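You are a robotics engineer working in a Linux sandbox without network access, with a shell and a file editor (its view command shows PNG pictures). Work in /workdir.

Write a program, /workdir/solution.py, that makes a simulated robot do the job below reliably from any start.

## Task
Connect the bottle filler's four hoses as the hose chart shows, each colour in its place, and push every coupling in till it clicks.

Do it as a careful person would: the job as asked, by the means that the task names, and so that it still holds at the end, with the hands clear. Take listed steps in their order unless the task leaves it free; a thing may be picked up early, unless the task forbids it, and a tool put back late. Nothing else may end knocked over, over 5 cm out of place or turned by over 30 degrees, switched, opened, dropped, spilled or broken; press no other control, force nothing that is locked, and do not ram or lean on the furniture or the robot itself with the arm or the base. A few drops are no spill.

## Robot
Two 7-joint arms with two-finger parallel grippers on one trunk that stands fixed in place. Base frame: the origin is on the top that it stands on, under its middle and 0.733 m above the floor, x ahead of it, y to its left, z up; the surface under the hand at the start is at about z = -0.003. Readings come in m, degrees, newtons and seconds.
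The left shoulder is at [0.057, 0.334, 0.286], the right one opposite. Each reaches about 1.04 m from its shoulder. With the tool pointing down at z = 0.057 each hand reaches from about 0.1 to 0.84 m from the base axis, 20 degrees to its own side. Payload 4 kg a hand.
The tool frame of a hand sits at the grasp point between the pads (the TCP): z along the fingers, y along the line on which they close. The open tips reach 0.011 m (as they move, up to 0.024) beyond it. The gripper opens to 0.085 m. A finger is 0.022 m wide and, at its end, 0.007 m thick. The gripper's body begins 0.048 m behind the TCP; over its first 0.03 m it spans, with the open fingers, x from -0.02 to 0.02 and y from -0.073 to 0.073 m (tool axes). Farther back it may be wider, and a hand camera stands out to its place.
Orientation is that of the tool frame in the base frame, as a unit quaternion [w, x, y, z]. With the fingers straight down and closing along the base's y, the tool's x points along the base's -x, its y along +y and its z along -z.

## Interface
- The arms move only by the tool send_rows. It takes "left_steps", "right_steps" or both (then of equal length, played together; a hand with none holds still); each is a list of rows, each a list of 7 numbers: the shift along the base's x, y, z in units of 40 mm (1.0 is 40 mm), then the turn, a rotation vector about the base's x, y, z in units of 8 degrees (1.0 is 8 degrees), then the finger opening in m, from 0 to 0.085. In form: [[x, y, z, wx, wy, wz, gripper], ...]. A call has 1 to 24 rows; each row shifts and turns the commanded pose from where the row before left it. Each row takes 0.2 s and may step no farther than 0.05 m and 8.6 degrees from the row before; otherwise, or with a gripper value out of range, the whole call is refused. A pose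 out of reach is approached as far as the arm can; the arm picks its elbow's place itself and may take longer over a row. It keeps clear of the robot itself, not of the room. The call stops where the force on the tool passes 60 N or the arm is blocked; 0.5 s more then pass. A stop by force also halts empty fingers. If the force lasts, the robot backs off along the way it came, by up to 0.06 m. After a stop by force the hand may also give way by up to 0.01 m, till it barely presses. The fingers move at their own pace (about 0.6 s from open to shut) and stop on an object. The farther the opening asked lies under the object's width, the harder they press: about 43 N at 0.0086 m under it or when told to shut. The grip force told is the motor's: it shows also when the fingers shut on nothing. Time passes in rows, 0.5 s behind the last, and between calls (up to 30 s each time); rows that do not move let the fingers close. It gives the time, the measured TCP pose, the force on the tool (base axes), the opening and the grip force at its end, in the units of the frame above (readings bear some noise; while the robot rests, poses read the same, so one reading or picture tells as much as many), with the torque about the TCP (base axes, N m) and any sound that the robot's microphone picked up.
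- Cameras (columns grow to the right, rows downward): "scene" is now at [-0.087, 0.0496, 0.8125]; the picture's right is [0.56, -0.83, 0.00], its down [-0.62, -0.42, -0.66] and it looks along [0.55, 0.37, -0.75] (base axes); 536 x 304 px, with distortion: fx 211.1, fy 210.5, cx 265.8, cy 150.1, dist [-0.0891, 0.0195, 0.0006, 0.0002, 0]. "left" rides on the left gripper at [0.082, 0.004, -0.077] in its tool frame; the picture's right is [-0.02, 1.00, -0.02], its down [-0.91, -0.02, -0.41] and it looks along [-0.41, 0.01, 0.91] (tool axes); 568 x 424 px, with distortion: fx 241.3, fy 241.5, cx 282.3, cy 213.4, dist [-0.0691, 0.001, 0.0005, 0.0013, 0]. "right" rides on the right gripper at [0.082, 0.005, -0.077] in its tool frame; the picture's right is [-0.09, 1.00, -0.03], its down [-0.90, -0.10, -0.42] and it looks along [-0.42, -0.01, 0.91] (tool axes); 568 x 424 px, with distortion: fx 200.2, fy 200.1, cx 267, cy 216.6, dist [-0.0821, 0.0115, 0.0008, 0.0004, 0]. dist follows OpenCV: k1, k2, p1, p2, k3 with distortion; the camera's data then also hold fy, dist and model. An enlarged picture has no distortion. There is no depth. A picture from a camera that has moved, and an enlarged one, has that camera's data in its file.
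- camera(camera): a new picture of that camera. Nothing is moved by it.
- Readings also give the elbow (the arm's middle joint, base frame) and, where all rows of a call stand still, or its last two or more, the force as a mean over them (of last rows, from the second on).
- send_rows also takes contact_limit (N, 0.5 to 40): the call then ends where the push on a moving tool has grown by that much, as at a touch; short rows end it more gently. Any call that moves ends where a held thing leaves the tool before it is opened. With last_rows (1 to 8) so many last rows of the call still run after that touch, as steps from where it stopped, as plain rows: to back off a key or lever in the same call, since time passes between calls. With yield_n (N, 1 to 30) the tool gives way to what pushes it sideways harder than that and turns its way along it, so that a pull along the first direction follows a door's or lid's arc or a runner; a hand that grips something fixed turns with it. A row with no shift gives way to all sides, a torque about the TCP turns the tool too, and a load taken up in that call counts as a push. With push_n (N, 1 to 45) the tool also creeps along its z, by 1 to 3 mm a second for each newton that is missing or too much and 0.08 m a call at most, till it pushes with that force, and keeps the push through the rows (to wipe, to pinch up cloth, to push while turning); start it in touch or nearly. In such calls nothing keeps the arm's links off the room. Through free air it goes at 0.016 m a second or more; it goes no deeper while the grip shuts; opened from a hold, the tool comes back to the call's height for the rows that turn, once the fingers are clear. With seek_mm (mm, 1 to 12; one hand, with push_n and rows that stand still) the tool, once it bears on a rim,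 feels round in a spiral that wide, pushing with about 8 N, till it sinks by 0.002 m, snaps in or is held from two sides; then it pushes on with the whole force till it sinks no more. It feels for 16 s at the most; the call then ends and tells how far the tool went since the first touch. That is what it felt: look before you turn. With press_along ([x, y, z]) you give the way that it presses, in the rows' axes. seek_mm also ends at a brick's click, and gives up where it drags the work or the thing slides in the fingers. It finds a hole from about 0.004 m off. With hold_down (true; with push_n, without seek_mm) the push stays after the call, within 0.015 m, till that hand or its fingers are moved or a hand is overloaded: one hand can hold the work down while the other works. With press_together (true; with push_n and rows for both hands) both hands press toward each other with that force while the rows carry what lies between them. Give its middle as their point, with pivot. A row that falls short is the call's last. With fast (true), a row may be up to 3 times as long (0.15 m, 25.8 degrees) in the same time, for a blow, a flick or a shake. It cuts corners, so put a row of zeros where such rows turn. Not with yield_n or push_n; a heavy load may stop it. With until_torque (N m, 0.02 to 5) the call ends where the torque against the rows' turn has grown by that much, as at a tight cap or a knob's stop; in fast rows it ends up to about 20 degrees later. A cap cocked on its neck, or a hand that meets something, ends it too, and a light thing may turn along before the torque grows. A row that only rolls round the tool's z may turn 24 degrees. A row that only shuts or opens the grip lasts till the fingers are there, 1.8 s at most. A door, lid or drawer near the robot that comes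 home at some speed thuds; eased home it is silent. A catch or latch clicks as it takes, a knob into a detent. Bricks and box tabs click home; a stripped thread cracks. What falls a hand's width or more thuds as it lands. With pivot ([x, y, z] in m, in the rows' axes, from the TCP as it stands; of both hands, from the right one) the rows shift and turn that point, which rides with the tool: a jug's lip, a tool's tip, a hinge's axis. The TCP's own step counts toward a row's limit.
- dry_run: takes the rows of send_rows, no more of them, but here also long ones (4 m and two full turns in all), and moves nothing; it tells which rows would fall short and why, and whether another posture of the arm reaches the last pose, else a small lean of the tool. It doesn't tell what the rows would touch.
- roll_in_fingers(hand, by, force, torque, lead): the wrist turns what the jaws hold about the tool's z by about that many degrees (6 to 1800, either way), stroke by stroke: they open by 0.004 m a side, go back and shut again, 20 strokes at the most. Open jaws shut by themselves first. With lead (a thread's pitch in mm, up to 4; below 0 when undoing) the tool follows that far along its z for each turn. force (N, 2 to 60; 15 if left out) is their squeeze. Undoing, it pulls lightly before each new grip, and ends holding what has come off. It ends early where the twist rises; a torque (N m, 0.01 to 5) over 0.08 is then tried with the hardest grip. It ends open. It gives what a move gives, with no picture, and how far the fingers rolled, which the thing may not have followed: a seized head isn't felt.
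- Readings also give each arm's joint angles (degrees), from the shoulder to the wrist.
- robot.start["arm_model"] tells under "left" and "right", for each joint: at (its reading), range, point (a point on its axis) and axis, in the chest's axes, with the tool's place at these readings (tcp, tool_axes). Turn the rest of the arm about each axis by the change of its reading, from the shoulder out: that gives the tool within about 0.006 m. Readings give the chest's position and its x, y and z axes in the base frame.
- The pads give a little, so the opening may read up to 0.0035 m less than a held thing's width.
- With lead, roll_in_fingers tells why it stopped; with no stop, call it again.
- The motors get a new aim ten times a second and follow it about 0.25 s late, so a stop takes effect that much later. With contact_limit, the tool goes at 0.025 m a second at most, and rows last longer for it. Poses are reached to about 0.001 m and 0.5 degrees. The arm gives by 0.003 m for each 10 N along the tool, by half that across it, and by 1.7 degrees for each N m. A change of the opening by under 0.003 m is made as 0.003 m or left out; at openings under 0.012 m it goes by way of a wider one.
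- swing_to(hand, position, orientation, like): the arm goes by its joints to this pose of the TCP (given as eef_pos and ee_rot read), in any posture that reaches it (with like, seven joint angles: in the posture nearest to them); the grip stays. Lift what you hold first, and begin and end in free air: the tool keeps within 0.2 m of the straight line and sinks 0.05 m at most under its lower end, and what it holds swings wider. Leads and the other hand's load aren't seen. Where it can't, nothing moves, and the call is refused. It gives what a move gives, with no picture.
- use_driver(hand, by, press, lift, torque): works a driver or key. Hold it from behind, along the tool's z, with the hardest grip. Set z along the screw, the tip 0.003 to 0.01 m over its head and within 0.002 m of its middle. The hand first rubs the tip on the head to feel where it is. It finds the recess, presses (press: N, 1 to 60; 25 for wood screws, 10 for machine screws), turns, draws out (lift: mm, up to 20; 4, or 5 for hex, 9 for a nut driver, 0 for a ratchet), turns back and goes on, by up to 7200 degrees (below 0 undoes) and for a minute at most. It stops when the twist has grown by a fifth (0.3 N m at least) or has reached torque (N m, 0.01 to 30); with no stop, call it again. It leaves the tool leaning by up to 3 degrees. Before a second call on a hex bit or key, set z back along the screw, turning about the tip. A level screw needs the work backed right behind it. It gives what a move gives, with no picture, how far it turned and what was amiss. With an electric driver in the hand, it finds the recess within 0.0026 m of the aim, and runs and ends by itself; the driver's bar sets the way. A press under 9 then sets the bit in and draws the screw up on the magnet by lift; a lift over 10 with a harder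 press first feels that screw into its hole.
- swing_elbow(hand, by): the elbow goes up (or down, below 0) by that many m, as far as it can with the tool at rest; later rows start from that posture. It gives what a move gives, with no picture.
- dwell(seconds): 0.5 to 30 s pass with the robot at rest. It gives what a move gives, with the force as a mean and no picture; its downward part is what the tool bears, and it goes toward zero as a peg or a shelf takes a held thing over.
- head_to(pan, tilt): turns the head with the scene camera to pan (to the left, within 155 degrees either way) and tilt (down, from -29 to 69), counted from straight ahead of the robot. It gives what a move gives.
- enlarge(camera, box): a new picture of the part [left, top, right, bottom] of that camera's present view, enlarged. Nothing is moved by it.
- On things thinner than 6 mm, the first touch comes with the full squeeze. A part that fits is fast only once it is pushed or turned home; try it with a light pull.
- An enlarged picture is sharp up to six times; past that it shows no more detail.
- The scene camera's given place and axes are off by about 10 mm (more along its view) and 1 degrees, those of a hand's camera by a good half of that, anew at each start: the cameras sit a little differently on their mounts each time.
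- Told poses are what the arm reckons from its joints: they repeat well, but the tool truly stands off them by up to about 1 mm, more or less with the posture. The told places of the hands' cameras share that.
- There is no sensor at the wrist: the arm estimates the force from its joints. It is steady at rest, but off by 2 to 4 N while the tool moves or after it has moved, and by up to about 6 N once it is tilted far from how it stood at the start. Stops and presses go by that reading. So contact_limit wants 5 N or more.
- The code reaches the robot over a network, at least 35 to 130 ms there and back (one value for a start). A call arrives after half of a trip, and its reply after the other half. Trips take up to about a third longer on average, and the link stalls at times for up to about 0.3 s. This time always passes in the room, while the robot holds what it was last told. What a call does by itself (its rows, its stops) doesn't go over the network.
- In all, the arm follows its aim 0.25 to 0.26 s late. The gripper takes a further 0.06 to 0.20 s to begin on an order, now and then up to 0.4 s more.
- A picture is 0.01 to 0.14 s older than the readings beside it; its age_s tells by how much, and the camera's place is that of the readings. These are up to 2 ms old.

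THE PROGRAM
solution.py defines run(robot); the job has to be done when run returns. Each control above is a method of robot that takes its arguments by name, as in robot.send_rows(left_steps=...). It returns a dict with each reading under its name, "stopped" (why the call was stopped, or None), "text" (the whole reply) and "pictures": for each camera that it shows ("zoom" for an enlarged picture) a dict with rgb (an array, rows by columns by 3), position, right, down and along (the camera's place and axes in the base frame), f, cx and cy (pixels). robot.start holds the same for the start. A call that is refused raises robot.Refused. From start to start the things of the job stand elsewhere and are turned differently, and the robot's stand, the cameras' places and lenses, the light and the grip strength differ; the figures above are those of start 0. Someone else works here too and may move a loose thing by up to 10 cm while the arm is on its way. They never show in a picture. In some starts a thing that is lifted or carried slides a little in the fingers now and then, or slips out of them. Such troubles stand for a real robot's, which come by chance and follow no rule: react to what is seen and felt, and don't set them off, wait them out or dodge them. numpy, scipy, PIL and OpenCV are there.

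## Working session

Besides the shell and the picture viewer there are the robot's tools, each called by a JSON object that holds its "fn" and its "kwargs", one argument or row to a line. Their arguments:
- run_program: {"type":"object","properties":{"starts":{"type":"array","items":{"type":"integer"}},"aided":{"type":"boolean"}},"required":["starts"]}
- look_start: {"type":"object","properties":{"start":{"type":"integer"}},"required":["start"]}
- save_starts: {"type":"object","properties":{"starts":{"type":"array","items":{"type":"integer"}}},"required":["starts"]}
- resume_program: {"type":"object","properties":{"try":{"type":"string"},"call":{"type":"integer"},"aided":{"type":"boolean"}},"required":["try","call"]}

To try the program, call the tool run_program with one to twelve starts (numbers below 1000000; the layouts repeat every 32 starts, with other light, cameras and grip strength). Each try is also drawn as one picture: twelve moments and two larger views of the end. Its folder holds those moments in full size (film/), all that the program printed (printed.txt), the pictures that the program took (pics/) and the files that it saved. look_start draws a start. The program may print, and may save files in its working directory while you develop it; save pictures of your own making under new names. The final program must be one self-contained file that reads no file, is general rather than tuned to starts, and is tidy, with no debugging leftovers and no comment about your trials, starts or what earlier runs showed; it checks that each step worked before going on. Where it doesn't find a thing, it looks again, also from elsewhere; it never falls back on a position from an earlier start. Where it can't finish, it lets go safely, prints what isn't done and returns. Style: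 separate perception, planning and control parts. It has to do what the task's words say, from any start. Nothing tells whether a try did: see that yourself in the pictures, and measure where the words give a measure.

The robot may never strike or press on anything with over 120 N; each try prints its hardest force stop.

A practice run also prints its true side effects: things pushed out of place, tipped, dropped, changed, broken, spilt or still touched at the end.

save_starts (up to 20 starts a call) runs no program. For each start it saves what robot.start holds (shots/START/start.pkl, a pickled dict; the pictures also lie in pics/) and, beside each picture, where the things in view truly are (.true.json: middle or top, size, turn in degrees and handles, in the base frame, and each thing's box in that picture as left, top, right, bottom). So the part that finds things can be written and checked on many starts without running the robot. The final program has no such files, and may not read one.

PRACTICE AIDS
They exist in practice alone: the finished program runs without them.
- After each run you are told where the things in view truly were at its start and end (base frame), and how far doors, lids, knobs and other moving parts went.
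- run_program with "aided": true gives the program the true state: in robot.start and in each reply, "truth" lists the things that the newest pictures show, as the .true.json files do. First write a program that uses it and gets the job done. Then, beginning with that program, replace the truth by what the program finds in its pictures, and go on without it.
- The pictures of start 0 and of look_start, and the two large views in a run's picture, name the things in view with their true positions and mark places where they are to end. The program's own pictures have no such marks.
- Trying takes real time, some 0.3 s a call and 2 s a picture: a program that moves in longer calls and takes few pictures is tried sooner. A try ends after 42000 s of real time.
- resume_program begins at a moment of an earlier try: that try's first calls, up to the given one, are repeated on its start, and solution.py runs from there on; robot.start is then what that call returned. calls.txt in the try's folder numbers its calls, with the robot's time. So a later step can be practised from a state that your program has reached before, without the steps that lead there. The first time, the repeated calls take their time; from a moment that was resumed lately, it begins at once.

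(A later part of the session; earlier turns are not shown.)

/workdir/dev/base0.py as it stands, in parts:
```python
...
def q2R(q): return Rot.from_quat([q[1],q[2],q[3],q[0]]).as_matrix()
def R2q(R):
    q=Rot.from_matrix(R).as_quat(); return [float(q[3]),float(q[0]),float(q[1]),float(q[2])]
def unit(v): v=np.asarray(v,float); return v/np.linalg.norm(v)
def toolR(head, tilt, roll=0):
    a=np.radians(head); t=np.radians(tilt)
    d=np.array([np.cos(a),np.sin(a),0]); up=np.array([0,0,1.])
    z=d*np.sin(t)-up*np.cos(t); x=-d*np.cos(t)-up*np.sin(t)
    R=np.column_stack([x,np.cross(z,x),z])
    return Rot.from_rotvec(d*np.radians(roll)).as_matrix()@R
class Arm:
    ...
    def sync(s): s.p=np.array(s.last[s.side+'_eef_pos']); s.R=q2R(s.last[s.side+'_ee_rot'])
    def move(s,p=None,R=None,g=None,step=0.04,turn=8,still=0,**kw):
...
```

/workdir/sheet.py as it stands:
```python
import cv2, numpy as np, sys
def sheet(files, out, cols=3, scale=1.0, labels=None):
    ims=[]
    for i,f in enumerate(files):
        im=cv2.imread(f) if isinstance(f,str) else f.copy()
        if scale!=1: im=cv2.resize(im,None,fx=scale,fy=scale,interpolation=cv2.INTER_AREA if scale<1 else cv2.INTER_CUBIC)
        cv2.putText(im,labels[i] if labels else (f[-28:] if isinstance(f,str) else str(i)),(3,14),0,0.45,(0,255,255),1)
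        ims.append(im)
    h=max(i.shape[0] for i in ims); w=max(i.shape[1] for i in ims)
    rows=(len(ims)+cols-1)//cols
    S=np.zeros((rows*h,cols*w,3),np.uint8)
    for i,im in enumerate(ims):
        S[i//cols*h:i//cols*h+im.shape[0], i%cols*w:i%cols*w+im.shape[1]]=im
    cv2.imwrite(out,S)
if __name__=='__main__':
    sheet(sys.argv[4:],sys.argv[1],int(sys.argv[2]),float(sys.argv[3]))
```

```bash
cd /workdir; cat > dev/kin0.py <<'E'
def wrap(a): return (np.asarray(a)+180.0)%360.0-180.0
def rz(a): c,s=np.cos(a),np.sin(a); return np.array([[c,-s,0],[s,c,0],[0,0,1.]])
def ry(a): c,s=np.cos(a),np.sin(a); return np.array([[c,0,s],[0,1.,0],[-s,0,c]])
def ik(side,p,R,swivel,flip):
    sg=1 if side=='left' else -1
    S=np.array([0.06,0.33*sg,0.2857]); L1,L2,L3=0.421,0.314,0.31
    W=np.array(p)-L3*R[:,2]; d=np.linalg.norm(W-S); u=(W-S)/d
    d=min(d,L1+L2-1e-4)
    a=(L1**2-L2**2+d*d)/(2*d); h=np.sqrt(L1**2-a*a)
    v=unit(np.array([0,0,1.])-u[2]*u); w=np.cross(v,u)*sg
    E=S+a*u+h*(np.cos(np.radians(swivel))*v+np.sin(np.radians(swivel))*w)
    e=(E-S)/L1; q1=np.arctan2(e[1],e[0]); q2=np.arccos(e[2])
    M=rz(q1)@ry(q2); f=M.T@unit(W-E); q3=np.arctan2(f[1],f[0]); q4=np.arccos(f[2])
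    M=M@rz(q3)@ry(q4); N=M.T@R@np.diag([-1,-1,1.])
    q5=np.arctan2(N[1,2],N[0,2]); q6=np.arccos(N[2,2]); q7=np.arctan2(N[2,1],-N[2,0])
    if flip: q5+=np.pi; q6=-q6; q7+=np.pi
    return [float(x) for x in wrap(np.degrees([-sg*q1,q2,sg*q3,q4,sg*q5,q6,sg*q7]))]
E
cat dev/base0.py dev/kin0.py > solution.py; cat >> solution.py <<'E'
import time
def run(robot):
    A=Arm(robot,'right'); L=Arm(robot,'left')
    print(ik('right',A.p,A.R,0,False))
    L.move([0.3,0.33,0.5])
    p=[0.42,-0.1,0.3]; R=toolR(90,15)
    like=ik('right',p,R,35,True); print(like)
    try:
        A.last=robot.swing_to(hand='right',position=p,orientation=R2q(R),like=like); A.sync(); print(A.last['text'])
    except robot.Refused as e:
        print('refused',e); return
    robot.camera(camera='right')
    d=robot.dry_run(right_steps=[[10,3,-5,0,0,0,0.08],[5,0,0,0,0,0,0.08]]); print(d)
    d=robot.dry_run(right_steps=[[1,3,-5,0,0,0,0.08],[5,0,0,0,0,0,0.08]]); print(d)
    for x,h,ro in [(0.25,70,0),(0.38,110,0),(0.5,70,0),(0.62,100,-15),(0.72,90,-25)]:
        A.move([x,0.12,0.15],toolR(h,25,ro))
        t=time.time(); robot.enlarge(camera='right',box=[130,60,410,270]); print(time.time()-t)
    A.move([0.40,0.0,0.42],toolR(90,0),g=0.016)
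    robot.head_to(pan=-5,tilt=35)
    robot.enlarge(camera='scene',box=[180,100,356,200])
    A.move([0.40,0.0,0.42],toolR(0,0))
    robot.enlarge(camera='scene',box=[180,100,356,200])
    A.move([0.50,0.0,0.42],toolR(90,0,35))
    robot.enlarge(camera='scene',box=[180,60,356,160])
    A.move([0.40,0.0,0.42],toolR(180,30),g=0.035)
    robot.enlarge(camera='scene',box=[180,80,356,180])
E
```

```text
(no output)
```

{"fn": "run_program", "kwargs": {
  "starts": [0]
}}

```text
start 0: the program ran to its end; ended at 31 s after 24 calls; force stops 0; side effects: none; picture: runs/006_start0/film.png
truly, at the start (base frame, m): red hose middle [0.508, -0.047, 0.002]; red hose coupling middle [0.329, -0.034, 0.006], turned 90.0 degrees; red hose coupling middle [0.688, -0.066, 0.006], turned -96.0 degrees; blue hose middle [0.538, 0.018, 0.002]; blue hose coupling middle [0.357, 0.035, 0.006], turned 82.0 degrees; blue hose coupling middle [0.718, 0.025, 0.006], turned -86.0 degrees; yellow hose middle [0.698, 0.161, 0.003]; yellow hose coupling middle [0.517, 0.151, 0.005], turned -89.0 degrees; green hose middle [0.412, 0.109, 0.002]; green hose coupling middle [0.232, 0.089, 0.006], turned -84.0 degrees; green hose coupling middle [0.593, 0.119, 0.006], turned 92.0 degrees; hose chart middle [0.514, 0.464, 0.261], turned 0.0 degrees
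truly, at the end (base frame, m): red hose middle [0.508, -0.047, 0.002]; red hose coupling middle [0.329, -0.034, 0.006], turned 90.0 degrees; red hose coupling middle [0.688, -0.066, 0.006], turned -96.0 degrees; blue hose middle [0.538, 0.018, 0.002]; blue hose coupling middle [0.357, 0.035, 0.006], turned 82.0 degrees; blue hose coupling middle [0.718, 0.025, 0.006], turned -86.0 degrees; yellow hose middle [0.698, 0.161, 0.003]; yellow hose coupling middle [0.517, 0.151, 0.005], turned -89.0 degrees; yellow hose coupling middle [0.878, 0.185, 0.005], turned 98.0 degrees; green hose middle [0.412, 0.109, 0.002]; green hose coupling middle [0.232, 0.089, 0.006], turned -84.0 degrees; green hose coupling middle [0.593, 0.119, 0.006], turned 92.0 degrees; hose chart middle [0.514, 0.464, 0.261], turned 0.0 degrees
5.5077812624196, -162.88231596343843, -67.35564222157242, 41.024265092897906]
time: 10.8
left_eef_pos: [0.3004, 0.3299, 0.4999]
left_ee_rot: [0.001, -0.001, 1.0, 0.0]
left_force: [0.6, 0.9, 0.1]
left_moment: [-0.06, 0.18, 0.09]
left_width: 0.0853
left_grasp_force: 0.1
left_joint angles: [-86.6, 21.0, -122.3, 76.5, 19.4, 113.8, 150.4]
left_elbow: [0.054, 0.4771, 0.681]
right_eef_pos: [0.4199, -0.1001, 0.2996]
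right_ee_rot: [0.092, -0.7, 0.702, 0.092]
right_force: [-0.4, -1.4, 0.9]
right_moment: [0.23, 0.01, -0.04]
right_width: 0.0853
right_grasp_force: 0.0
right_joint angles: [-26.6, 29.8, -75.7, 94.2, -160.2, -67.5, 39.5]
right_elbow: [0.238, -0.4301, 0.6541]
chest position: [0.0001, 0.0, 0.2857]
chest axes: [[1.0, 0.0, 0.0], [0.0, 1.0, 0.0], [0.0, 0.0, 1.0]]
head pan, tilt: [34.2, 48.6]
{'stopped': None, 'text': 'right hand would fall short: row 1, 2 (row 1: joint 4 at its end (1 is at the shoulder); short by 0.094 m and 0.0 degrees; no clear posture reaches the last pose from here)', 'right hand would fall short': 'row 1, 2 (row 1: joint 4 at its end (1 is at the shoulder); short by 0.094 m and 0.0 degrees; no clear posture reaches the last pose from here)', 'pictures': {}}
{'stopped': None, 'text': 'every row is in reach', 'every row is in reach': '', 'pictures': {}}
move [0.25 0.12 0.15] -> [0.2496 0.1201 0.1504] [43.4, 25.7, -29.8, 117.9, -140.1, -17.8, -33.6] [1.5, 0.6, 1.4] 0.0853 []
0.4567718505859375
move [0.38 0.12 0.15] -> [0.3815 0.1192 0.1511] [3.6, 65.6, -82.8, 91.7, -123.1, -58.8, 20.8] [0.5, 2.1, 0.0] 0.0853 []
0.3689765930175781
move [0.5  0.12 0.15] -> [0.4995 0.1216 0.1489] [6.4, 58.0, -68.0, 86.3, -119.1, -49.5, -13.8] [-1.0, 1.6, 1.3] 0.0853 []
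0.47989940643310547
move [0.62 0.12 0.15] -> [0.6194 0.1203 0.1488] [4.0, 69.8, -75.8, 66.6, -116.6, -56.8, 37.1] [-1.9, 0.5, 0.7] 0.0853 []
0.3636128902435303
move [0.72 0.12 0.15] -> [0.7202 0.1191 0.1512] [7.6, 70.4, -69.7, 58.7, -106.8, -50.4, 29.8] [0.8, -0.9, 1.0] 0.0853 []
0.425518274307251
move [0.4  0.   0.42] -> [4.003e-01 3.000e-04 4.195e-01] [13.0, 38.9, -79.0, 55.5, -139.0, -109.8, 17.5] [-0.8, 0.7, 0.3] 0.0157 []
move [0.4  0.   0.42] -> [0.4004 0.0006 0.4194] [17.8, 31.8, -57.1, 55.0, -153.0, -104.9, -63.0] [-0.8, -0.3, 0.2] 0.0157 []
move [0.5  0.   0.42] -> [0.4495 0.0007 0.4201] [21.5, 41.9, -35.2, 31.8, -175.0, -117.5, -4.9] [-0.3, -0.9, 1.2] 0.0157 []
move [0.4  0.   0.42] -> [ 0.4373 -0.0007  0.4202] [18.1, 42.7, -41.9, 33.8, -175.2, -117.4, 25.0] [0.4, -0.1, 0.0] 0.0357 []
```

```bash
cd /workdir; head -3 runs/006_start0/printed.txt; python3 sheet.py tmp/a.png 3 1 runs/006_start0/pics/*zoom.png
```

```text
[38.379960807722284, 10.434414273020707, 0.0, 77.78399595451566, 0.0, 91.78158977246363, 141.73463071310675]
move [0.3  0.33 0.5 ] -> [0.3003 0.3301 0.5001] [-87.0, 21.2, -122.8, 76.6, 19.4, 113.6, 150.3] [0.5, 0.9, 0.2] 0.0853 []
[-28.634850373480333, 27.354164239506076, -76.54342747828407, 95.5077812624196, -162.88231596343843, -67.35564222157242, 41.024265092897906]
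```

View /workdir/tmp/a.png

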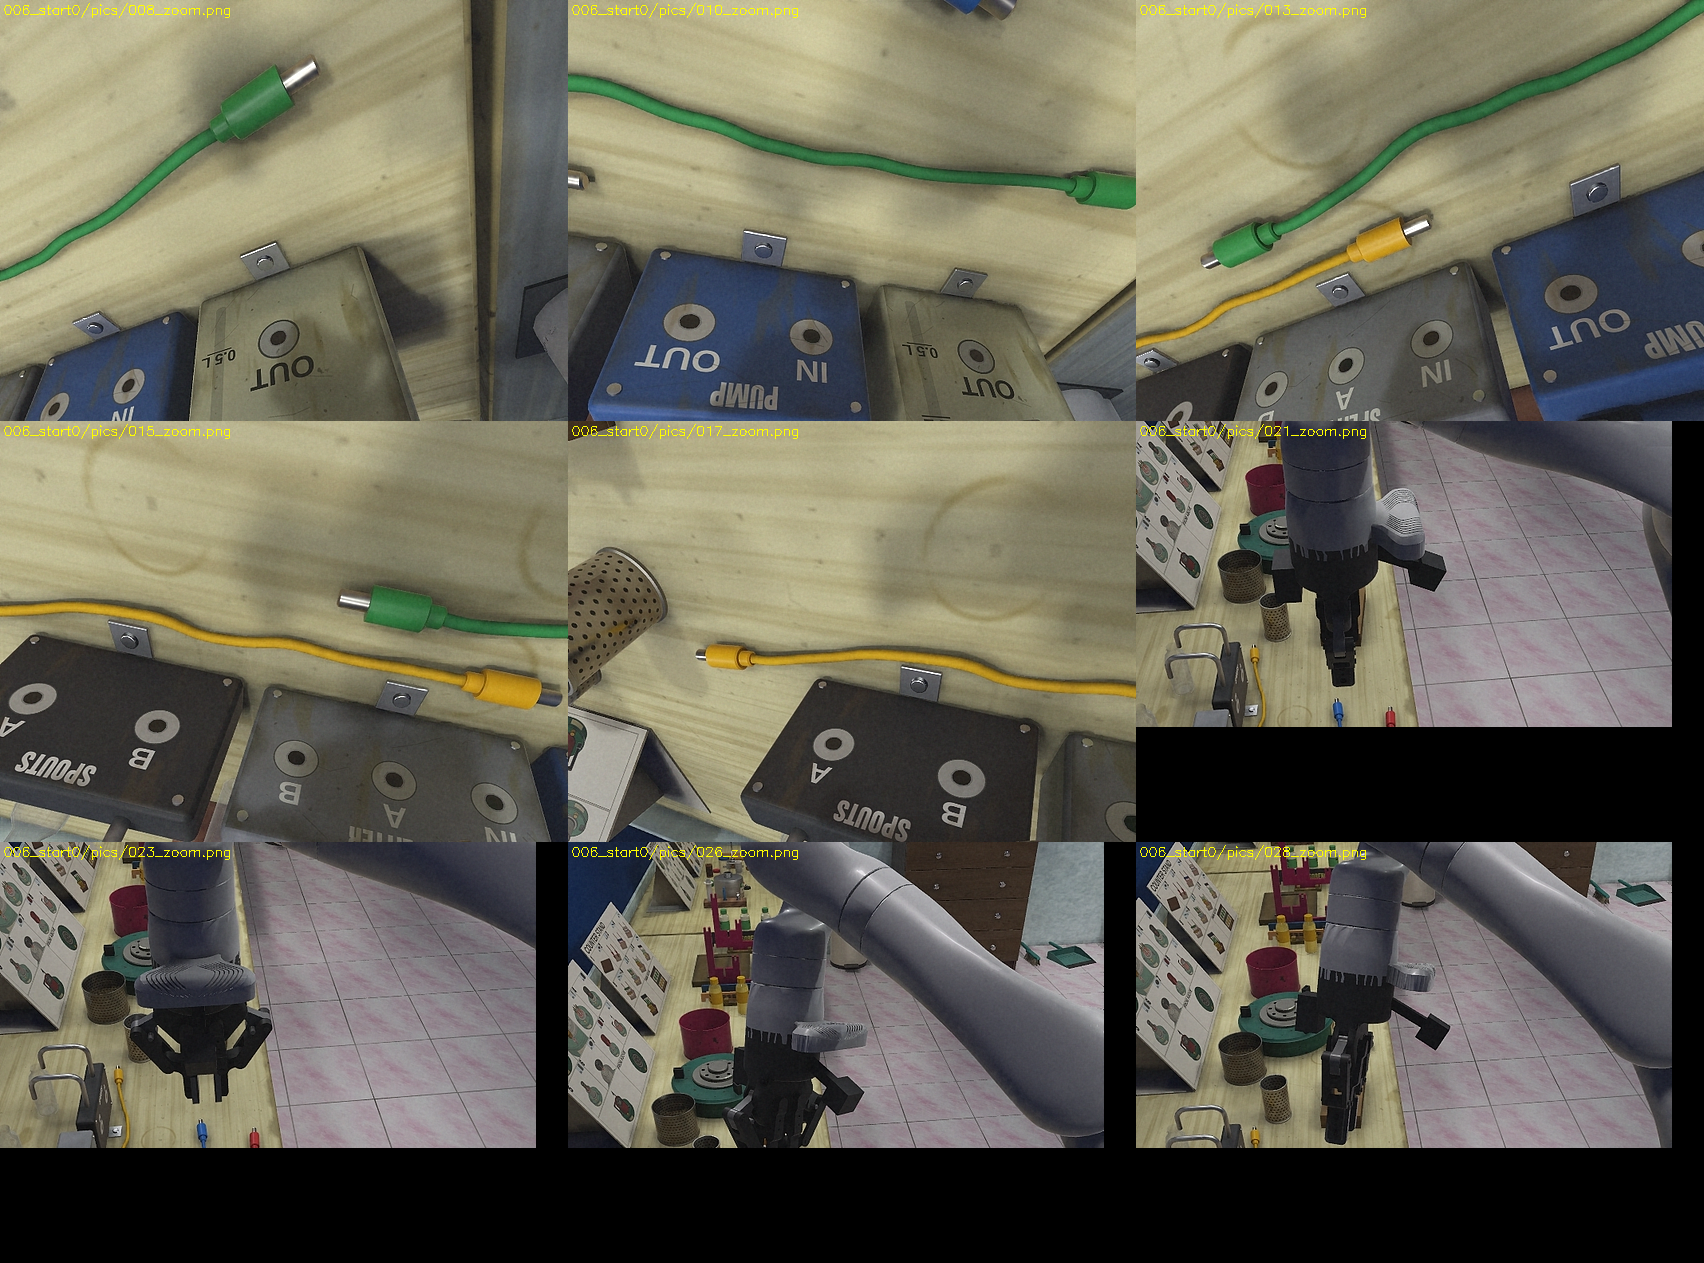

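```bash
cd /workdir; cat > dev/tri0.py <<'E'
import json,cv2,numpy as np
from scipy.optimize import least_squares
from scipy.spatial.transform import Rotation as Rot
np.set_printoptions(precision=4,suppress=True,linewidth=200)
D='runs/006_start0/pics/'
names=['008','010','013','015','017']; off=[(0,0),(568,0),(1136,0),(0,421),(568,421)]
obs={0:{0:(278,338),1:(128,385),2:(54,409)},1:{0:(976,355),1:(810,335),2:(689,321)},2:{2:(1570,292),3:(1431,338),4:(1345,364),5:(1271,387)},
3:{3:(494,803),4:(394,779),5:(296,758),6:(157,725),7:(31,697)},4:{6:(961,778),7:(833,744),5:(1123,815)}}
cams=[json.load(open(D+n+'_zoom.json')) for n in names]
O=[]
for v,o in obs.items():
    g=cv2.imread(D+names[v]+'_zoom.png',0).astype(np.float32)
    for k,(x,y) in o.items():
        c=np.array([x-off[v][0],y-off[v][1]],float)
        for it in range(3):
            a=np.linspace(0,2*np.pi,40,endpoint=False); r=np.arange(2,14,.25)
            X=(c[0]+np.outer(np.cos(a),r)).astype(np.float32);Y=(c[1]+np.outer(np.sin(a),r)).astype(np.float32)
            P=cv2.remap(cv2.GaussianBlur(g,(0,0),1),X,Y,cv2.INTER_CUBIC); i=np.argmax(np.gradient(P,axis=1),1)
            e=cv2.fitEllipse(np.c_[X[range(40),i],Y[range(40),i]]); c=np.array(e[0])
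        O.append((v,k,c,e[1]))
def proj(c,P,x):
    R=np.array([c['right'],c['down'],c['along']]); q=R@(P-np.array(c['position']))
    q=Rot.from_rotvec(x[:3]).apply(q-x[3:6]); return np.array([c['cx'],c['cy']])+c['f']*q[:2]/q[2]
def res(x):
    return np.concatenate([(proj(cams[v],x[6+3*k:9+3*k],x)-c) for v,k,c,_ in O]+[x[:3]/0.01,x[3:6]/0.005])
x0=np.r_[np.zeros(6),np.array([[0.3+0.06*k,0.2,0.05] for k in range(8)]).ravel()]
s=least_squares(res,x0); print(np.degrees(s.x[:3]),s.x[3:6]); P=s.x[6:].reshape(-1,3); print(P); print(np.round(s.fun,1)); print(np.linalg.norm(np.diff(P,axis=0),axis=1))
print(np.sqrt(np.diag(np.linalg.inv(s.jac.T@s.jac))))
for v,k,c,e in O:
    z=np.dot(cams[v]['along'],P[k]-cams[v]['position'])-s.x[5]; print(k,np.array(e)*z/cams[v]['f'],end='; ')
print(cams[0])
E
python3 dev/tri0.py
```

```text
[-0.2202 -0.9391 -0.1557] [-0.0036  0.0065  0.0109]
[[0.2712 0.1865 0.0602]
 [0.3752 0.1884 0.0587]
 [0.4377 0.1894 0.0583]
 [0.5117 0.1866 0.0621]
 [0.5655 0.1876 0.0612]
 [0.6203 0.1893 0.058 ]
 [0.6966 0.185  0.063 ]
 [0.7686 0.1869 0.0611]]
[ 0.1  0.3  0.2  0.6  0.1  1.5  0.  -0.3  0.1 -0.5  0.8  0.3 -1.  -0.9  0.1  0.5  0.1  0.5  0.2 -1.6  0.1 -0.5  0.1 -0.4 -0.9 -3.3 -0.2  0.8 -0.1  0.6  0.2 -0.7  0.2 -0.6 -0.2  3.8 -0.4 -1.6 -0.3
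 -0.7  1.3  2.2]
[0.104  0.0625 0.0741 0.0538 0.055  0.0765 0.072 ]
[0.0072 0.0076 0.0024 0.0016 0.0036 0.0031 0.001  0.0009 0.0047 0.001  0.0012 0.0047 0.0008 0.0018 0.0048 0.0008 0.0016 0.0055 0.0009 0.0016 0.0055 0.0012 0.0018 0.0055 0.0018 0.0028 0.0058 0.0029
 0.0036 0.0061]
0 [0.0072 0.0097]; 1 [0.0061 0.0106]; 2 [0.0053 0.0111]; 0 [0.0064 0.01  ]; 1 [0.0076 0.0099]; 2 [0.0074 0.0107]; 2 [0.0076 0.0107]; 3 [0.0073 0.0095]; 4 [0.0067 0.0097]; 5 [0.0061 0.0103]; 3 [0.0069 0.0108]; 4 [0.0075 0.0102]; 5 [0.0079 0.0098]; 6 [0.0072 0.0099]; 7 [0.0066 0.0109]; 6 [0.0076 0.0098]; 7 [0.0074 0.0093]; 5 [0.0094 0.0121]; {'position': [0.2081, 0.0223, 0.1856], 'right': [-0.914, 0.4003, 0.0654], 'down': [0.3036, 0.5685, 0.7645], 'along': [0.2689, 0.7188, -0.6412], 'f': 369.0, 'cx': 277.8, 'cy': 318.1, 'age_s': 0.039}
```

```bash
cd /workdir; sed -i 's/,5:(1123,815)//' dev/tri0.py; cat >> dev/tri0.py <<'E'
x=s.x
def ray(v,px):
    c=cams[v]; R=np.array([c['right'],c['down'],c['along']]); px=np.array(px)-off[v]
    d=Rot.from_rotvec(x[:3]).inv().apply([(px[0]-c['cx'])/c['f'],(px[1]-c['cy'])/c['f'],1])
    return np.array(c['position'])+R.T@x[3:6],R.T@d
def hit(v,px,ax,val):
    o,d=ray(v,px); return o+d*(val-o[ax])/d[ax]
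y=P[:,1].mean()
for v,px in [(0,(360,246)),(0,(203,301)),(1,(652,249)),(1,(858,278)),(1,(590,410)),(2,(1470,262)),(3,(268,686)),(3,(245,677)),(3,(30,632)),(3,(195,820)),(4,(820,677)),(4,(742,790))]: print(px,hit(v,px,1,y))
for v,px in [(0,(316,66)),(0,(285,84)),(0,(228,120)),(0,(214,133)),(3,(339,600)),(3,(446,617))]: print(px,hit(v,px,2,0.006))
for v,px in [(1,(742,229)),(1,(786,234))]: print(px,hit(v,px,2,0.0))
E
python3 dev/tri0.py
```

```text
[0.2974 0.0901 0.082 ] [0.     0.0062 0.0092]
[[0.2717 0.1871 0.0616]
 [0.3757 0.1871 0.0621]
 [0.4381 0.1869 0.0624]
 [0.5118 0.1867 0.0635]
 [0.5656 0.1866 0.0638]
 [0.6192 0.1866 0.0639]
 [0.6959 0.1831 0.0661]
 [0.7662 0.1828 0.0664]]
[ 0.1  0.2  0.1  0.2 -0.1  0.2  0.  -0.3  0.  -0.2  0.3 -0.1 -0.2  0.1 -0.  -0.1 -0.  -0.2 -0.  -0.2 -0.   0.1 -0.1  0.2 -0.   0.1 -0.   0.  -0.   0.1  0.  -0.   0.  -0.1  0.5  0.2  0.1  0.   1.2
  1.8]
[0.1041 0.0624 0.0737 0.0538 0.0536 0.0768 0.0703]
[0.0074 0.0092 0.0025 0.0019 0.0036 0.0031 0.001  0.0009 0.0048 0.0011 0.0012 0.0048 0.0008 0.0019 0.0048 0.0009 0.0017 0.0056 0.001  0.0017 0.0056 0.0012 0.0019 0.0056 0.0018 0.0029 0.0059 0.0029
 0.0036 0.0061]
0 [0.0073 0.0098]; 1 [0.006  0.0105]; 2 [0.0052 0.0109]; 0 [0.0065 0.01  ]; 1 [0.0075 0.0098]; 2 [0.0073 0.0106]; 2 [0.0075 0.0105]; 3 [0.0073 0.0095]; 4 [0.0067 0.0097]; 5 [0.006  0.0101]; 3 [0.0069 0.0108]; 4 [0.0075 0.0102]; 5 [0.0077 0.0096]; 6 [0.0071 0.0099]; 7 [0.0065 0.0107]; 6 [0.0075 0.0097]; 7 [0.0072 0.0091]; {'position': [0.2081, 0.0223, 0.1856], 'right': [-0.914, 0.4003, 0.0654], 'down': [0.3036, 0.5685, 0.7645], 'along': [0.2689, 0.7188, -0.6412], 'f': 369.0, 'cx': 277.8, 'cy': 318.1, 'age_s': 0.039}
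(360, 246) [0.2145 0.1858 0.0149]
(203, 301) [0.3233 0.1858 0.013 ]
(652, 249) [0.4672 0.1858 0.0157]
(858, 278) [0.3448 0.1858 0.0113]
(590, 410) [0.4653 0.1858 0.1133]
(1470, 262) [0.4818 0.1858 0.0183]
(268, 686) [0.6453 0.1858 0.0159]
(245, 677) [0.6609 0.1858 0.0125]
(30, 632) [0.8024 0.1858 0.0143]
(195, 820) [0.659  0.1858 0.1118]
(820, 677) [0.7983 0.1858 0.0144]
(742, 790) [0.8009 0.1858 0.1087]
(316, 66) [0.2081 0.0905 0.006 ]
(285, 84) [0.2225 0.0912 0.006 ]
(228, 120) [0.2518 0.0937 0.006 ]
(214, 133) [0.2606 0.096  0.006 ]
(339, 600) [0.6157 0.1257 0.006 ]
(446, 617) [0.5625 0.123  0.006 ]
(742, 229) [0.4207 0.1727 0.    ]
(786, 234) [0.3948 0.1704 0.    ]
```

```bash
cd /workdir; python3 - <<'E'
import pickle,numpy as np,glob
from scipy.spatial.transform import Rotation as Rot
np.set_printoptions(precision=4,suppress=True,linewidth=200)
for side in ['left','right']:
  L=[]
  for f in glob.glob('shots/*/start.pkl'):
    d=pickle.load(open(f,'rb')); q=d[side+'_ee_rot']; R=Rot.from_quat([*q[1:],q[0]]).as_matrix(); c=d['pictures'][side]
    L.append([*(R.T@(c['position']-d[side+'_eef_pos'])),*(R.T@c['along']),*(R.T@c['right']),c['f'],c['cx'],c['cy']])
  L=np.array(L); print(L.mean(0));print(L.std(0));print(L.min(0));print(L.max(0))
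E
cat dev/base0.py dev/kin0.py > solution.py; cat >> solution.py <<'E'
def tr(r,col):
    for t in r.get('truth',[]):
        if t['name'].startswith(col) and 'coupl' in t['name']: print('   ',t['centre'],t['yaw'],t['tilt'],t['foot_top_z'])
def show(r):
    print({k:v for k,v in r.items() if not k.startswith(('left','chest','head','pictures','text','truth')) and 'joint' not in k and 'elbow' not in k}); tr(r,'red')
def run(robot):
    A=Arm(robot,'right'); L=Arm(robot,'left')
    L.move([0.3,0.36,0.55])
    p=[0.332,-0.034,0.2]; R=toolR(180,20)
    A.last=robot.swing_to(hand='right',position=p,orientation=R2q(R),like=ik('right',p,R,50,True)); A.sync()
    A.move([0.339,-0.034,0.06],R,g=0.035,still=2)
    robot.enlarge(camera='right',box=[170,200,370,350])
    show(A.move([0.339,-0.034,0.0245],R,contact_limit=6))
    show(A.move(g=0.0,still=2))
    robot.enlarge(camera='right',box=[200,225,330,322])
    show(A.move([0.339,-0.034,0.08],R))
    R=toolR(90,20)
    show(A.move([0.272,0.13,0.077],R,still=2))
    robot.enlarge(camera='right',box=[200,225,330,322]); robot.camera(camera='right')
    robot.head_to(pan=0,tilt=55)
    robot.enlarge(camera='scene',box=[140,70,400,220])
    show(A.move([0.272,0.165,0.077],R,contact_limit=6,step=0.003))
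    robot.enlarge(camera='right',box=[200,245,330,342])
    r=robot.send_rows(right_steps=[[0,0,0,0,0,0,0.0]]*3,push_n=35,seek_mm=9,press_along=[0,1,0]); A.last=r; A.sync(); show(r)
    robot.enlarge(camera='right',box=[200,245,330,342])
    show(A.move(g=0.035,still=2))
    show(A.move(A.p-0.06*R[:,2],still=2))
    robot.enlarge(camera='right',box=[170,200,370,350])
    robot.enlarge(camera='scene',box=[140,70,400,220])
E
```

```text
[  0.079   -0.0008  -0.0766  -0.4279   0.0055   0.9018  -0.015    0.9978  -0.0135 204.155  284.27   212.105 ]
[ 0.0029  0.0035  0.0017  0.0438  0.0348  0.0208  0.0477  0.0017  0.0419 23.8218  9.5706  6.0833]
[  0.074   -0.0061  -0.0801  -0.5039  -0.0555   0.8632  -0.0993   0.9941  -0.0909 171.8    267.     199.3   ]
[  0.0842   0.0068  -0.0738  -0.3559   0.0668   0.9339   0.0889   0.9999   0.0653 298.2    301.     220.6   ]
[  0.0795   0.0022  -0.0754  -0.4421  -0.001    0.8943   0.0032   0.9972   0.0017 208.175  282.83   212.7775]
[ 0.0032  0.0039  0.0019  0.0488  0.0432  0.0236  0.0623  0.0021  0.0422 20.634   7.8275  5.5726]
[  0.0738  -0.0049  -0.0791  -0.5069  -0.0703   0.8619  -0.1118   0.9928  -0.086  178.2    267.     201.5   ]
[  0.086    0.0079  -0.0723  -0.3518   0.0692   0.934    0.1188   0.9999   0.0992 273.6    295.3    224.7   ]
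```

{"fn": "run_program", "kwargs": {
  "starts": [0],
  "aided": true
}}

```text
start 0: the program ran to its end; ended at 37 s after 21 calls; force stops 0; side effects: none; picture: runs/007_start0/film.png
truly, at the start (base frame, m): red hose middle [0.508, -0.047, 0.002]; red hose coupling middle [0.329, -0.034, 0.006], turned 90.0 degrees; red hose coupling middle [0.688, -0.066, 0.006], turned -96.0 degrees; blue hose middle [0.538, 0.018, 0.002]; blue hose coupling middle [0.357, 0.035, 0.006], turned 82.0 degrees; blue hose coupling middle [0.718, 0.025, 0.006], turned -86.0 degrees; yellow hose middle [0.698, 0.161, 0.003]; yellow hose coupling middle [0.517, 0.151, 0.005], turned -89.0 degrees; green hose middle [0.412, 0.109, 0.002]; green hose coupling middle [0.232, 0.089, 0.006], turned -84.0 degrees; green hose coupling middle [0.593, 0.119, 0.006], turned 92.0 degrees; hose chart middle [0.514, 0.464, 0.261], turned 0.0 degrees
truly, at the end (base frame, m): red hose middle [0.336, 0.018, 0.021]; red hose coupling middle [0.271, 0.176, 0.052], turned 179.0 degrees; red hose coupling middle [0.465, -0.097, 0.006], turned -119.0 degrees; blue hose middle [0.538, 0.018, 0.002]; blue hose coupling middle [0.357, 0.035, 0.006], turned 82.0 degrees; blue hose coupling middle [0.718, 0.025, 0.006], turned -86.0 degrees; yellow hose middle [0.698, 0.161, 0.003]; yellow hose coupling middle [0.517, 0.151, 0.005], turned -89.0 degrees; yellow hose coupling middle [0.878, 0.185, 0.005], turned 98.0 degrees; green hose middle [0.412, 0.109, 0.002]; green hose coupling middle [0.232, 0.089, 0.006], turned -84.0 degrees; green hose coupling middle [0.593, 0.119, 0.006], turned 92.0 degrees; hose chart middle [0.514, 0.464, 0.261], turned 0.0 degrees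; small empty bottle middle [0.659, 0.33, 0.051], turned 172.0 degrees
.7, 40.5, -29.4, 107.6, -152.3, -19.7, 4.2] [0.5, -0.2, -0.2] 0.0168 []
{'stopped': "stopped in row 11 (right hand): the force on the tool changed by as much as was asked; the commanded pose now lies on the row's line, as far along as the tool got", 'time': 25.5, 'right_eef_pos': [0.2723, 0.1517, 0.0772], 'right_ee_rot': [0.123, -0.695, 0.697, 0.123], 'right_force': [0.5, -0.2, -0.2], 'right_moment': [0.01, 0.13, 0.03], 'right_width': 0.0168, 'right_grasp_force': 42.9, 'stopped in row 11 (right hand)': "the force on the tool changed by as much as was asked; the commanded pose now lies on the row's line, as far along as the tool got"}
    [0.272, 0.162, 0.058] 135.0 90 [0.049, 0.066]
    [0.483, -0.093, 0.005] -113.0 90 [-0.006, 0.016]
{'stopped': 'stopped in row 3 (right hand): it sank and bears again, or is held from two sides; the commanded pose is now the measured one', 'time': 34.2, 'right_eef_pos': [0.2707, 0.1721, 0.0728], 'right_ee_rot': [-0.053, 0.71, -0.701, -0.045], 'right_force': [-0.3, -1.4, 1.4], 'right_mean force': [-0.32, -11.89, 1.77], 'right_moment': [-0.02, 0.0, 0.13], 'right_width': 0.0165, 'right_grasp_force': 42.9, 'the right tool went since the first touch': [-0.0022, 0.0203, -0.0035], 'heard': 'snap', 'stopped in row 3 (right hand)': 'it sank and bears again, or is held from two sides; the commanded pose is now the measured one'}
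    [0.271, 0.176, 0.052] 179.0 90 [0.043, 0.061]
    [0.465, -0.097, 0.006] -119.0 90 [-0.005, 0.016]
move [0.2707 0.1721 0.0728] -> [0.2707 0.1721 0.0728] [48.0, 45.8, -29.3, 92.1, -152.1, -41.5, 2.4] [-0.2, -0.1, 1.4] 0.0351 []
{'stopped': None, 'time': 35.8, 'right_eef_pos': [0.2707, 0.1721, 0.0728], 'right_ee_rot': [-0.053, 0.71, -0.701, -0.045], 'right_force': [-0.2, -0.1, 1.4], 'right_mean force': [-0.38, -0.36, 1.39], 'right_moment': [0.0, 0.02, 0.09], 'right_width': 0.0351, 'right_grasp_force': 0.0}
    [0.271, 0.176, 0.052] 179.0 90 [0.043, 0.061]
    [0.465, -0.097, 0.006] -119.0 90 [-0.005, 0.016]
move [0.2707 0.1516 0.1292] -> [0.2703 0.1514 0.1291] [43.9, 39.5, -33.5, 93.1, -154.7, -47.2, 4.7] [0.8, 1.6, 0.0] 0.0351 []
{'stopped': None, 'time': 37.1, 'right_eef_pos': [0.2703, 0.1514, 0.1291], 'right_ee_rot': [-0.053, 0.71, -0.701, -0.045], 'right_force': [0.8, 1.6, 0.0], 'right_mean force': [0.64, 1.45, 0.62], 'right_moment': [-0.24, 0.2, 0.1], 'right_width': 0.0351, 'right_grasp_force': 0.0}
    [0.271, 0.176, 0.052] 179.0 90 [0.043, 0.061]
    [0.465, -0.097, 0.006] -119.0 90 [-0.005, 0.016]
```

```bash
cd /workdir; grep -v "^{" runs/007_start0/printed.txt | head -20| cut -c1-200;  python3 sheet.py tmp/a.png 3 0.9 runs/007_start0/pics/0[0-9][0-9]_zoom.png $(ls runs/007_start0/pics/*right.png | tail -1)
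```

```text
move [0.3  0.36 0.55] -> [0.3066 0.3515 0.5401] [-107.0, 8.5, -115.2, 65.7, 8.7, 117.6, 175.4] [0.9, 1.0, 0.2] 0.0853 []
move [ 0.339 -0.034  0.06 ] -> [ 0.3392 -0.034   0.06  ] [3.8, 61.9, -62.4, 96.1, -140.6, -66.2, 103.9] [0.2, -0.5, 2.4] 0.0351 []
move [ 0.339  -0.034   0.0245] -> [ 0.339  -0.0334  0.0243] [4.8, 65.2, -59.9, 96.8, -137.7, -62.8, 103.2] [-0.4, 0.2, 1.8] 0.0351 []
    [0.329, -0.034, 0.006] 90.0 90 [-0.003, 0.014]
    [0.688, -0.066, 0.006] -96.0 90 [-0.003, 0.014]
move [ 0.339  -0.0334  0.0243] -> [ 0.3393 -0.0341  0.0253] [4.5, 64.8, -60.0, 97.4, -137.4, -62.3, 103.0] [-0.5, 0.1, 4.0] 0.0168 []
    [0.329, -0.034, 0.006] -102.0 90 [-0.003, 0.014]
    [0.687, -0.065, 0.006] -93.0 90 [-0.003, 0.014]
move [ 0.339 -0.034  0.08 ] -> [ 0.3387 -0.0338  0.0799] [3.1, 60.4, -64.3, 95.6, -141.8, -68.4, 103.8] [-1.4, -0.9, -0.3] 0.0168 []
    [0.329, -0.034, 0.06] -123.0 90 [0.052, 0.069]
    [0.681, -0.065, 0.006] -93.0 90 [-0.003, 0.015]
move [0.272 0.13  0.077] -> [0.2721 0.1303 0.0775] [40.9, 38.2, -26.2, 111.3, -159.4, -16.8, 11.4] [-0.4, -0.5, -0.6] 0.0168 []
    [0.272, 0.14, 0.058] 138.0 90 [0.05, 0.067]
    [0.502, -0.086, 0.005] -103.0 90 [-0.006, 0.016]
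STOP stopped in row 11 (right hand): the force on the tool changed by as much as was asked; the commanded pose now lies on the row's line, as far along as the tool got
move [0.272 0.165 0.077] -> [0.2723 0.1517 0.0772] [40.7, 40.5, -29.4, 107.6, -152.3, -19.7, 4.2] [0.5, -0.2, -0.2] 0.0168 []
    [0.272, 0.162, 0.058] 135.0 90 [0.049, 0.066]
    [0.483, -0.093, 0.005] -113.0 90 [-0.006, 0.016]
    [0.271, 0.176, 0.052] 179.0 90 [0.043, 0.061]
    [0.465, -0.097, 0.006] -119.0 90 [-0.005, 0.016]
```

View /workdir/tmp/a.png

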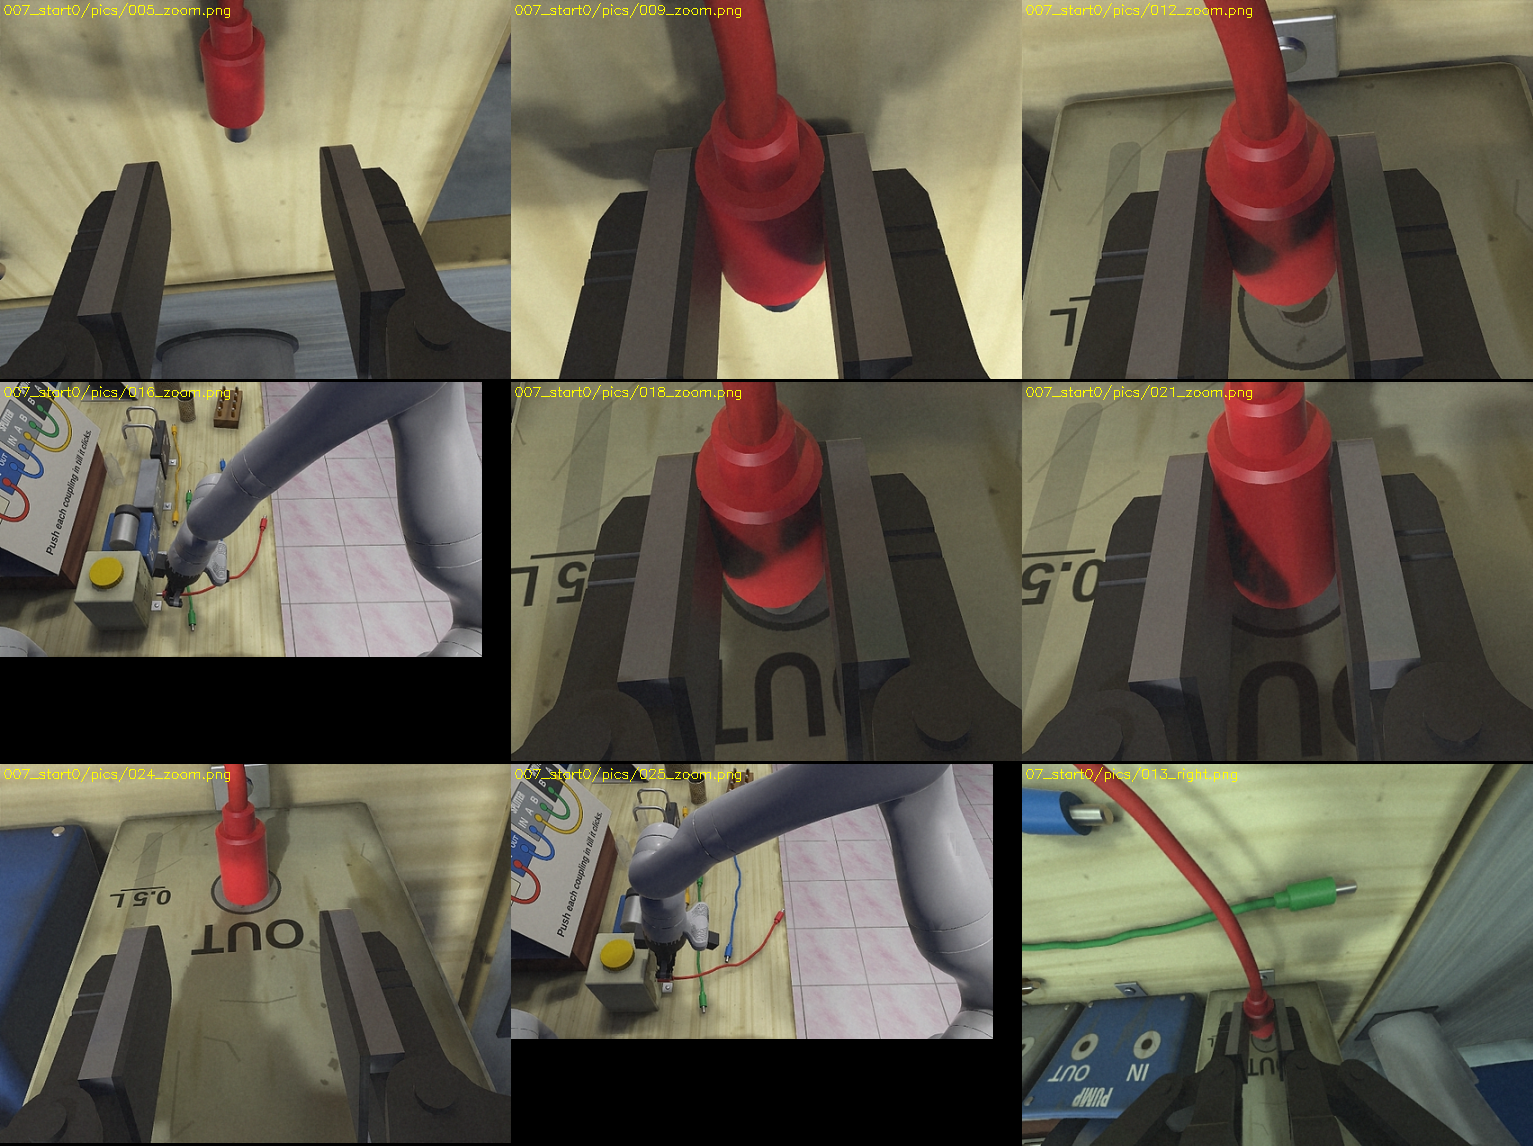

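```bash
cd /workdir; sed -i "s/^        print('move'.*$//" dev/base0.py; cat dev/base0.py dev/kin0.py > solution.py; cat >> solution.py <<'E'
def show(r,tag=''):
    t=[t for t in r.get('truth',[]) if t['name']=='red hose coupling'][:1]
    print(tag,r['right_eef_pos'],r.get('right_mean force',r['right_force']),r['right_moment'][0],round(float(np.degrees(np.arcsin(q2R(r['right_ee_rot'])[1,2]))),1),r['right_width'],r.get('heard',''),'ST' if r['stopped'] else '',[(x['centre'],x['tilt']) for x in t])
def run(robot):
    A=Arm(robot,'right'); L=Arm(robot,'left')
    L.move([0.32,0.34,0.52])
    p=[0.332,-0.034,0.2]; R=toolR(180,20)
    A.last=robot.swing_to(hand='right',position=p,orientation=R2q(R),like=ik('right',p,R,50,True)); A.sync()
    A.move([0.339,-0.034,0.06],R,g=0.035,still=2)
    show(A.move([0.339,-0.034,0.0245],R,contact_limit=6))
    show(A.move(g=0.0,still=2))
    A.move([0.339,-0.034,0.08],R)
    R=toolR(90,20)
    X=0.3755
    show(A.move([X,0.147,0.0715],R,still=3)); robot.camera(camera='right')
    for dx,dz in [(5,0),(4,0),(3,0),(2,0),(-2,0),(-3,0),(-4,0),(-5,0),(0,2),(0,-2),(0,3),(0,-3),(0,4),(0,-4),(0,5),(0,-5)]:
        p=np.array([X+dx/1e3,0.147,0.0715+dz/1e3])
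        A.move(p,R)
        show(A.move(p+[0,0.007,0],R,step=0.003,still=2),(dx,dz))
        A.move(p,R)
    A.move([X,0.15,0.0715],R)
    for i in range(20):
        r=robot.send_rows(right_steps=[[0,0.0015/0.04,0,0,0,0,0.0]]+[[0,0,0,0,0,0,0.0]]*2); show(r,round(0.15+0.0015*(i+1),4))
        if r['right_force'][1]<-45: break
    for i in range(6):
        r=robot.send_rows(right_steps=[[0,-0.002/0.04,0,0,0,0,0.0]]+[[0,0,0,0,0,0,0.0]]*2); show(r,'back')
        if r['right_force'][1]>8: break
E
```

```text
(no output)
```

{"fn": "run_program", "kwargs": {
  "starts": [0],
  "aided": true
}}

```text
start 0: the program ran to its end; ended at 99 s after 83 calls; force stops 0; side effects: bf red hose a is still touched; picture: runs/008_start0/film.png
truly, at the start (base frame, m): red hose middle [0.508, -0.047, 0.002]; red hose coupling middle [0.329, -0.034, 0.006], turned 90.0 degrees; red hose coupling middle [0.688, -0.066, 0.006], turned -96.0 degrees; blue hose middle [0.538, 0.018, 0.002]; blue hose coupling middle [0.357, 0.035, 0.006], turned 82.0 degrees; blue hose coupling middle [0.718, 0.025, 0.006], turned -86.0 degrees; yellow hose middle [0.698, 0.161, 0.003]; yellow hose coupling middle [0.517, 0.151, 0.005], turned -89.0 degrees; green hose middle [0.412, 0.109, 0.002]; green hose coupling middle [0.232, 0.089, 0.006], turned -84.0 degrees; green hose coupling middle [0.593, 0.119, 0.006], turned 92.0 degrees; hose chart middle [0.514, 0.464, 0.261], turned 0.0 degrees
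truly, at the end (base frame, m): red hose middle [0.418, 0.003, 0.024]; red hose coupling middle [0.375, 0.174, 0.051], turned 81.0 degrees; red hose coupling middle [0.495, -0.153, -0.02], turned -63.0 degrees; blue hose middle [0.538, 0.018, 0.002]; blue hose coupling middle [0.357, 0.035, 0.006], turned 82.0 degrees; blue hose coupling middle [0.718, 0.025, 0.006], turned -86.0 degrees; yellow hose middle [0.698, 0.161, 0.003]; yellow hose coupling middle [0.517, 0.151, 0.005], turned -89.0 degrees; green hose middle [0.412, 0.109, 0.002]; green hose coupling middle [0.232, 0.089, 0.006], turned -84.0 degrees; green hose coupling middle [0.593, 0.119, 0.006], turned 92.0 degrees; small empty bottle middle [0.659, 0.33, 0.051], turned 172.0 degrees; hose chart middle [0.514, 0.464, 0.261], turned 0.0 degrees
 19.9 0.0168   [([0.375, 0.163, 0.051], 90)]
0.1545 [0.3751, 0.1537, 0.0707] [0.37, -3.76, 1.74] 0.18 19.8 0.0168   [([0.375, 0.164, 0.051], 90)]
0.156 [0.3748, 0.154, 0.0705] [-0.47, -6.54, 3.17] 0.11 19.7 0.0168   [([0.375, 0.164, 0.051], 90)]
0.1575 [0.3749, 0.1541, 0.0706] [-0.94, -9.04, 4.36] 0.08 19.6 0.0168   [([0.375, 0.164, 0.051], 90)]
0.159 [0.3748, 0.1542, 0.0706] [-0.62, -10.29, 4.65] 0.07 19.5 0.0168   [([0.375, 0.164, 0.052], 90)]
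0.1605 [0.3748, 0.1542, 0.0707] [-1.36, -13.02, 5.65] 0.05 19.4 0.0168   [([0.375, 0.164, 0.052], 90)]
0.162 [0.3748, 0.1543, 0.0708] [-2.25, -15.83, 6.68] 0.04 19.2 0.0168   [([0.375, 0.164, 0.052], 89)]
0.1635 [0.3748, 0.1544, 0.0709] [-2.79, -19.6, 8.15] 0.02 19.0 0.0168   [([0.375, 0.164, 0.052], 89)]
0.165 [0.3748, 0.1544, 0.071] [-3.8, -21.95, 9.32] -0.01 18.9 0.0168   [([0.375, 0.164, 0.052], 89)]
0.1665 [0.3748, 0.1542, 0.0711] [-4.62, -24.31, 10.07] -0.04 18.7 0.0168   [([0.375, 0.164, 0.052], 89)]
0.168 [0.3749, 0.1542, 0.0711] [-3.88, -25.63, 10.09] -0.02 18.6 0.0168   [([0.375, 0.164, 0.052], 89)]
0.1695 [0.3749, 0.1543, 0.071] [-4.1, -29.02, 11.5] -0.06 18.4 0.0168   [([0.375, 0.164, 0.052], 89)]
0.171 [0.3749, 0.1544, 0.071] [-3.55, -29.18, 12.16] -0.05 18.2 0.0168   [([0.375, 0.164, 0.052], 89)]
0.1725 [0.375, 0.1546, 0.0709] [-3.58, -29.08, 13.07] -0.13 18.0 0.0168   [([0.375, 0.164, 0.052], 89)]
0.174 [0.375, 0.1547, 0.0708] [-2.94, -29.31, 13.5] -0.12 17.8 0.0168   [([0.375, 0.164, 0.052], 90)]
0.1755 [0.375, 0.155, 0.0705] [-2.92, -28.74, 13.96] -0.18 17.6 0.0168   [([0.375, 0.164, 0.051], 90)]
0.177 [0.375, 0.1551, 0.0705] [-3.23, -28.55, 12.97] -0.19 17.3 0.0168   [([0.375, 0.164, 0.051], 90)]
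0.1785 [0.3749, 0.1553, 0.0705] [-2.38, -28.65, 13.81] -0.25 17.0 0.0168   [([0.375, 0.164, 0.051], 90)]
0.18 [0.3749, 0.1555, 0.0704] [-2.3, -29.21, 14.91] -0.23 16.8 0.0168   [([0.375, 0.164, 0.051], 91)]
back [0.375, 0.1554, 0.0701] [-3.12, -28.75, 13.93] -0.2 17.1 0.0168   [([0.375, 0.164, 0.051], 91)]
back [0.3749, 0.1553, 0.07] [-3.34, -28.49, 13.41] -0.22 17.3 0.0168   [([0.375, 0.164, 0.051], 91)]
back [0.3748, 0.1656, 0.0698] [-5.48, -16.82, 3.28] -0.23 18.6 0.0168   [([0.375, 0.174, 0.051], 92)]
back [0.3748, 0.1656, 0.0698] [-4.93, -13.32, 2.03] -0.24 19.0 0.0168   [([0.375, 0.174, 0.051], 92)]
back [0.3748, 0.1655, 0.0697] [-4.13, -10.23, 1.02] -0.24 19.0 0.0168   [([0.375, 0.174, 0.051], 92)]
back [0.3748, 0.1655, 0.0697] [-2.31, -4.74, -0.86] -0.2 19.1 0.0168   [([0.375, 0.174, 0.051], 92)]
```

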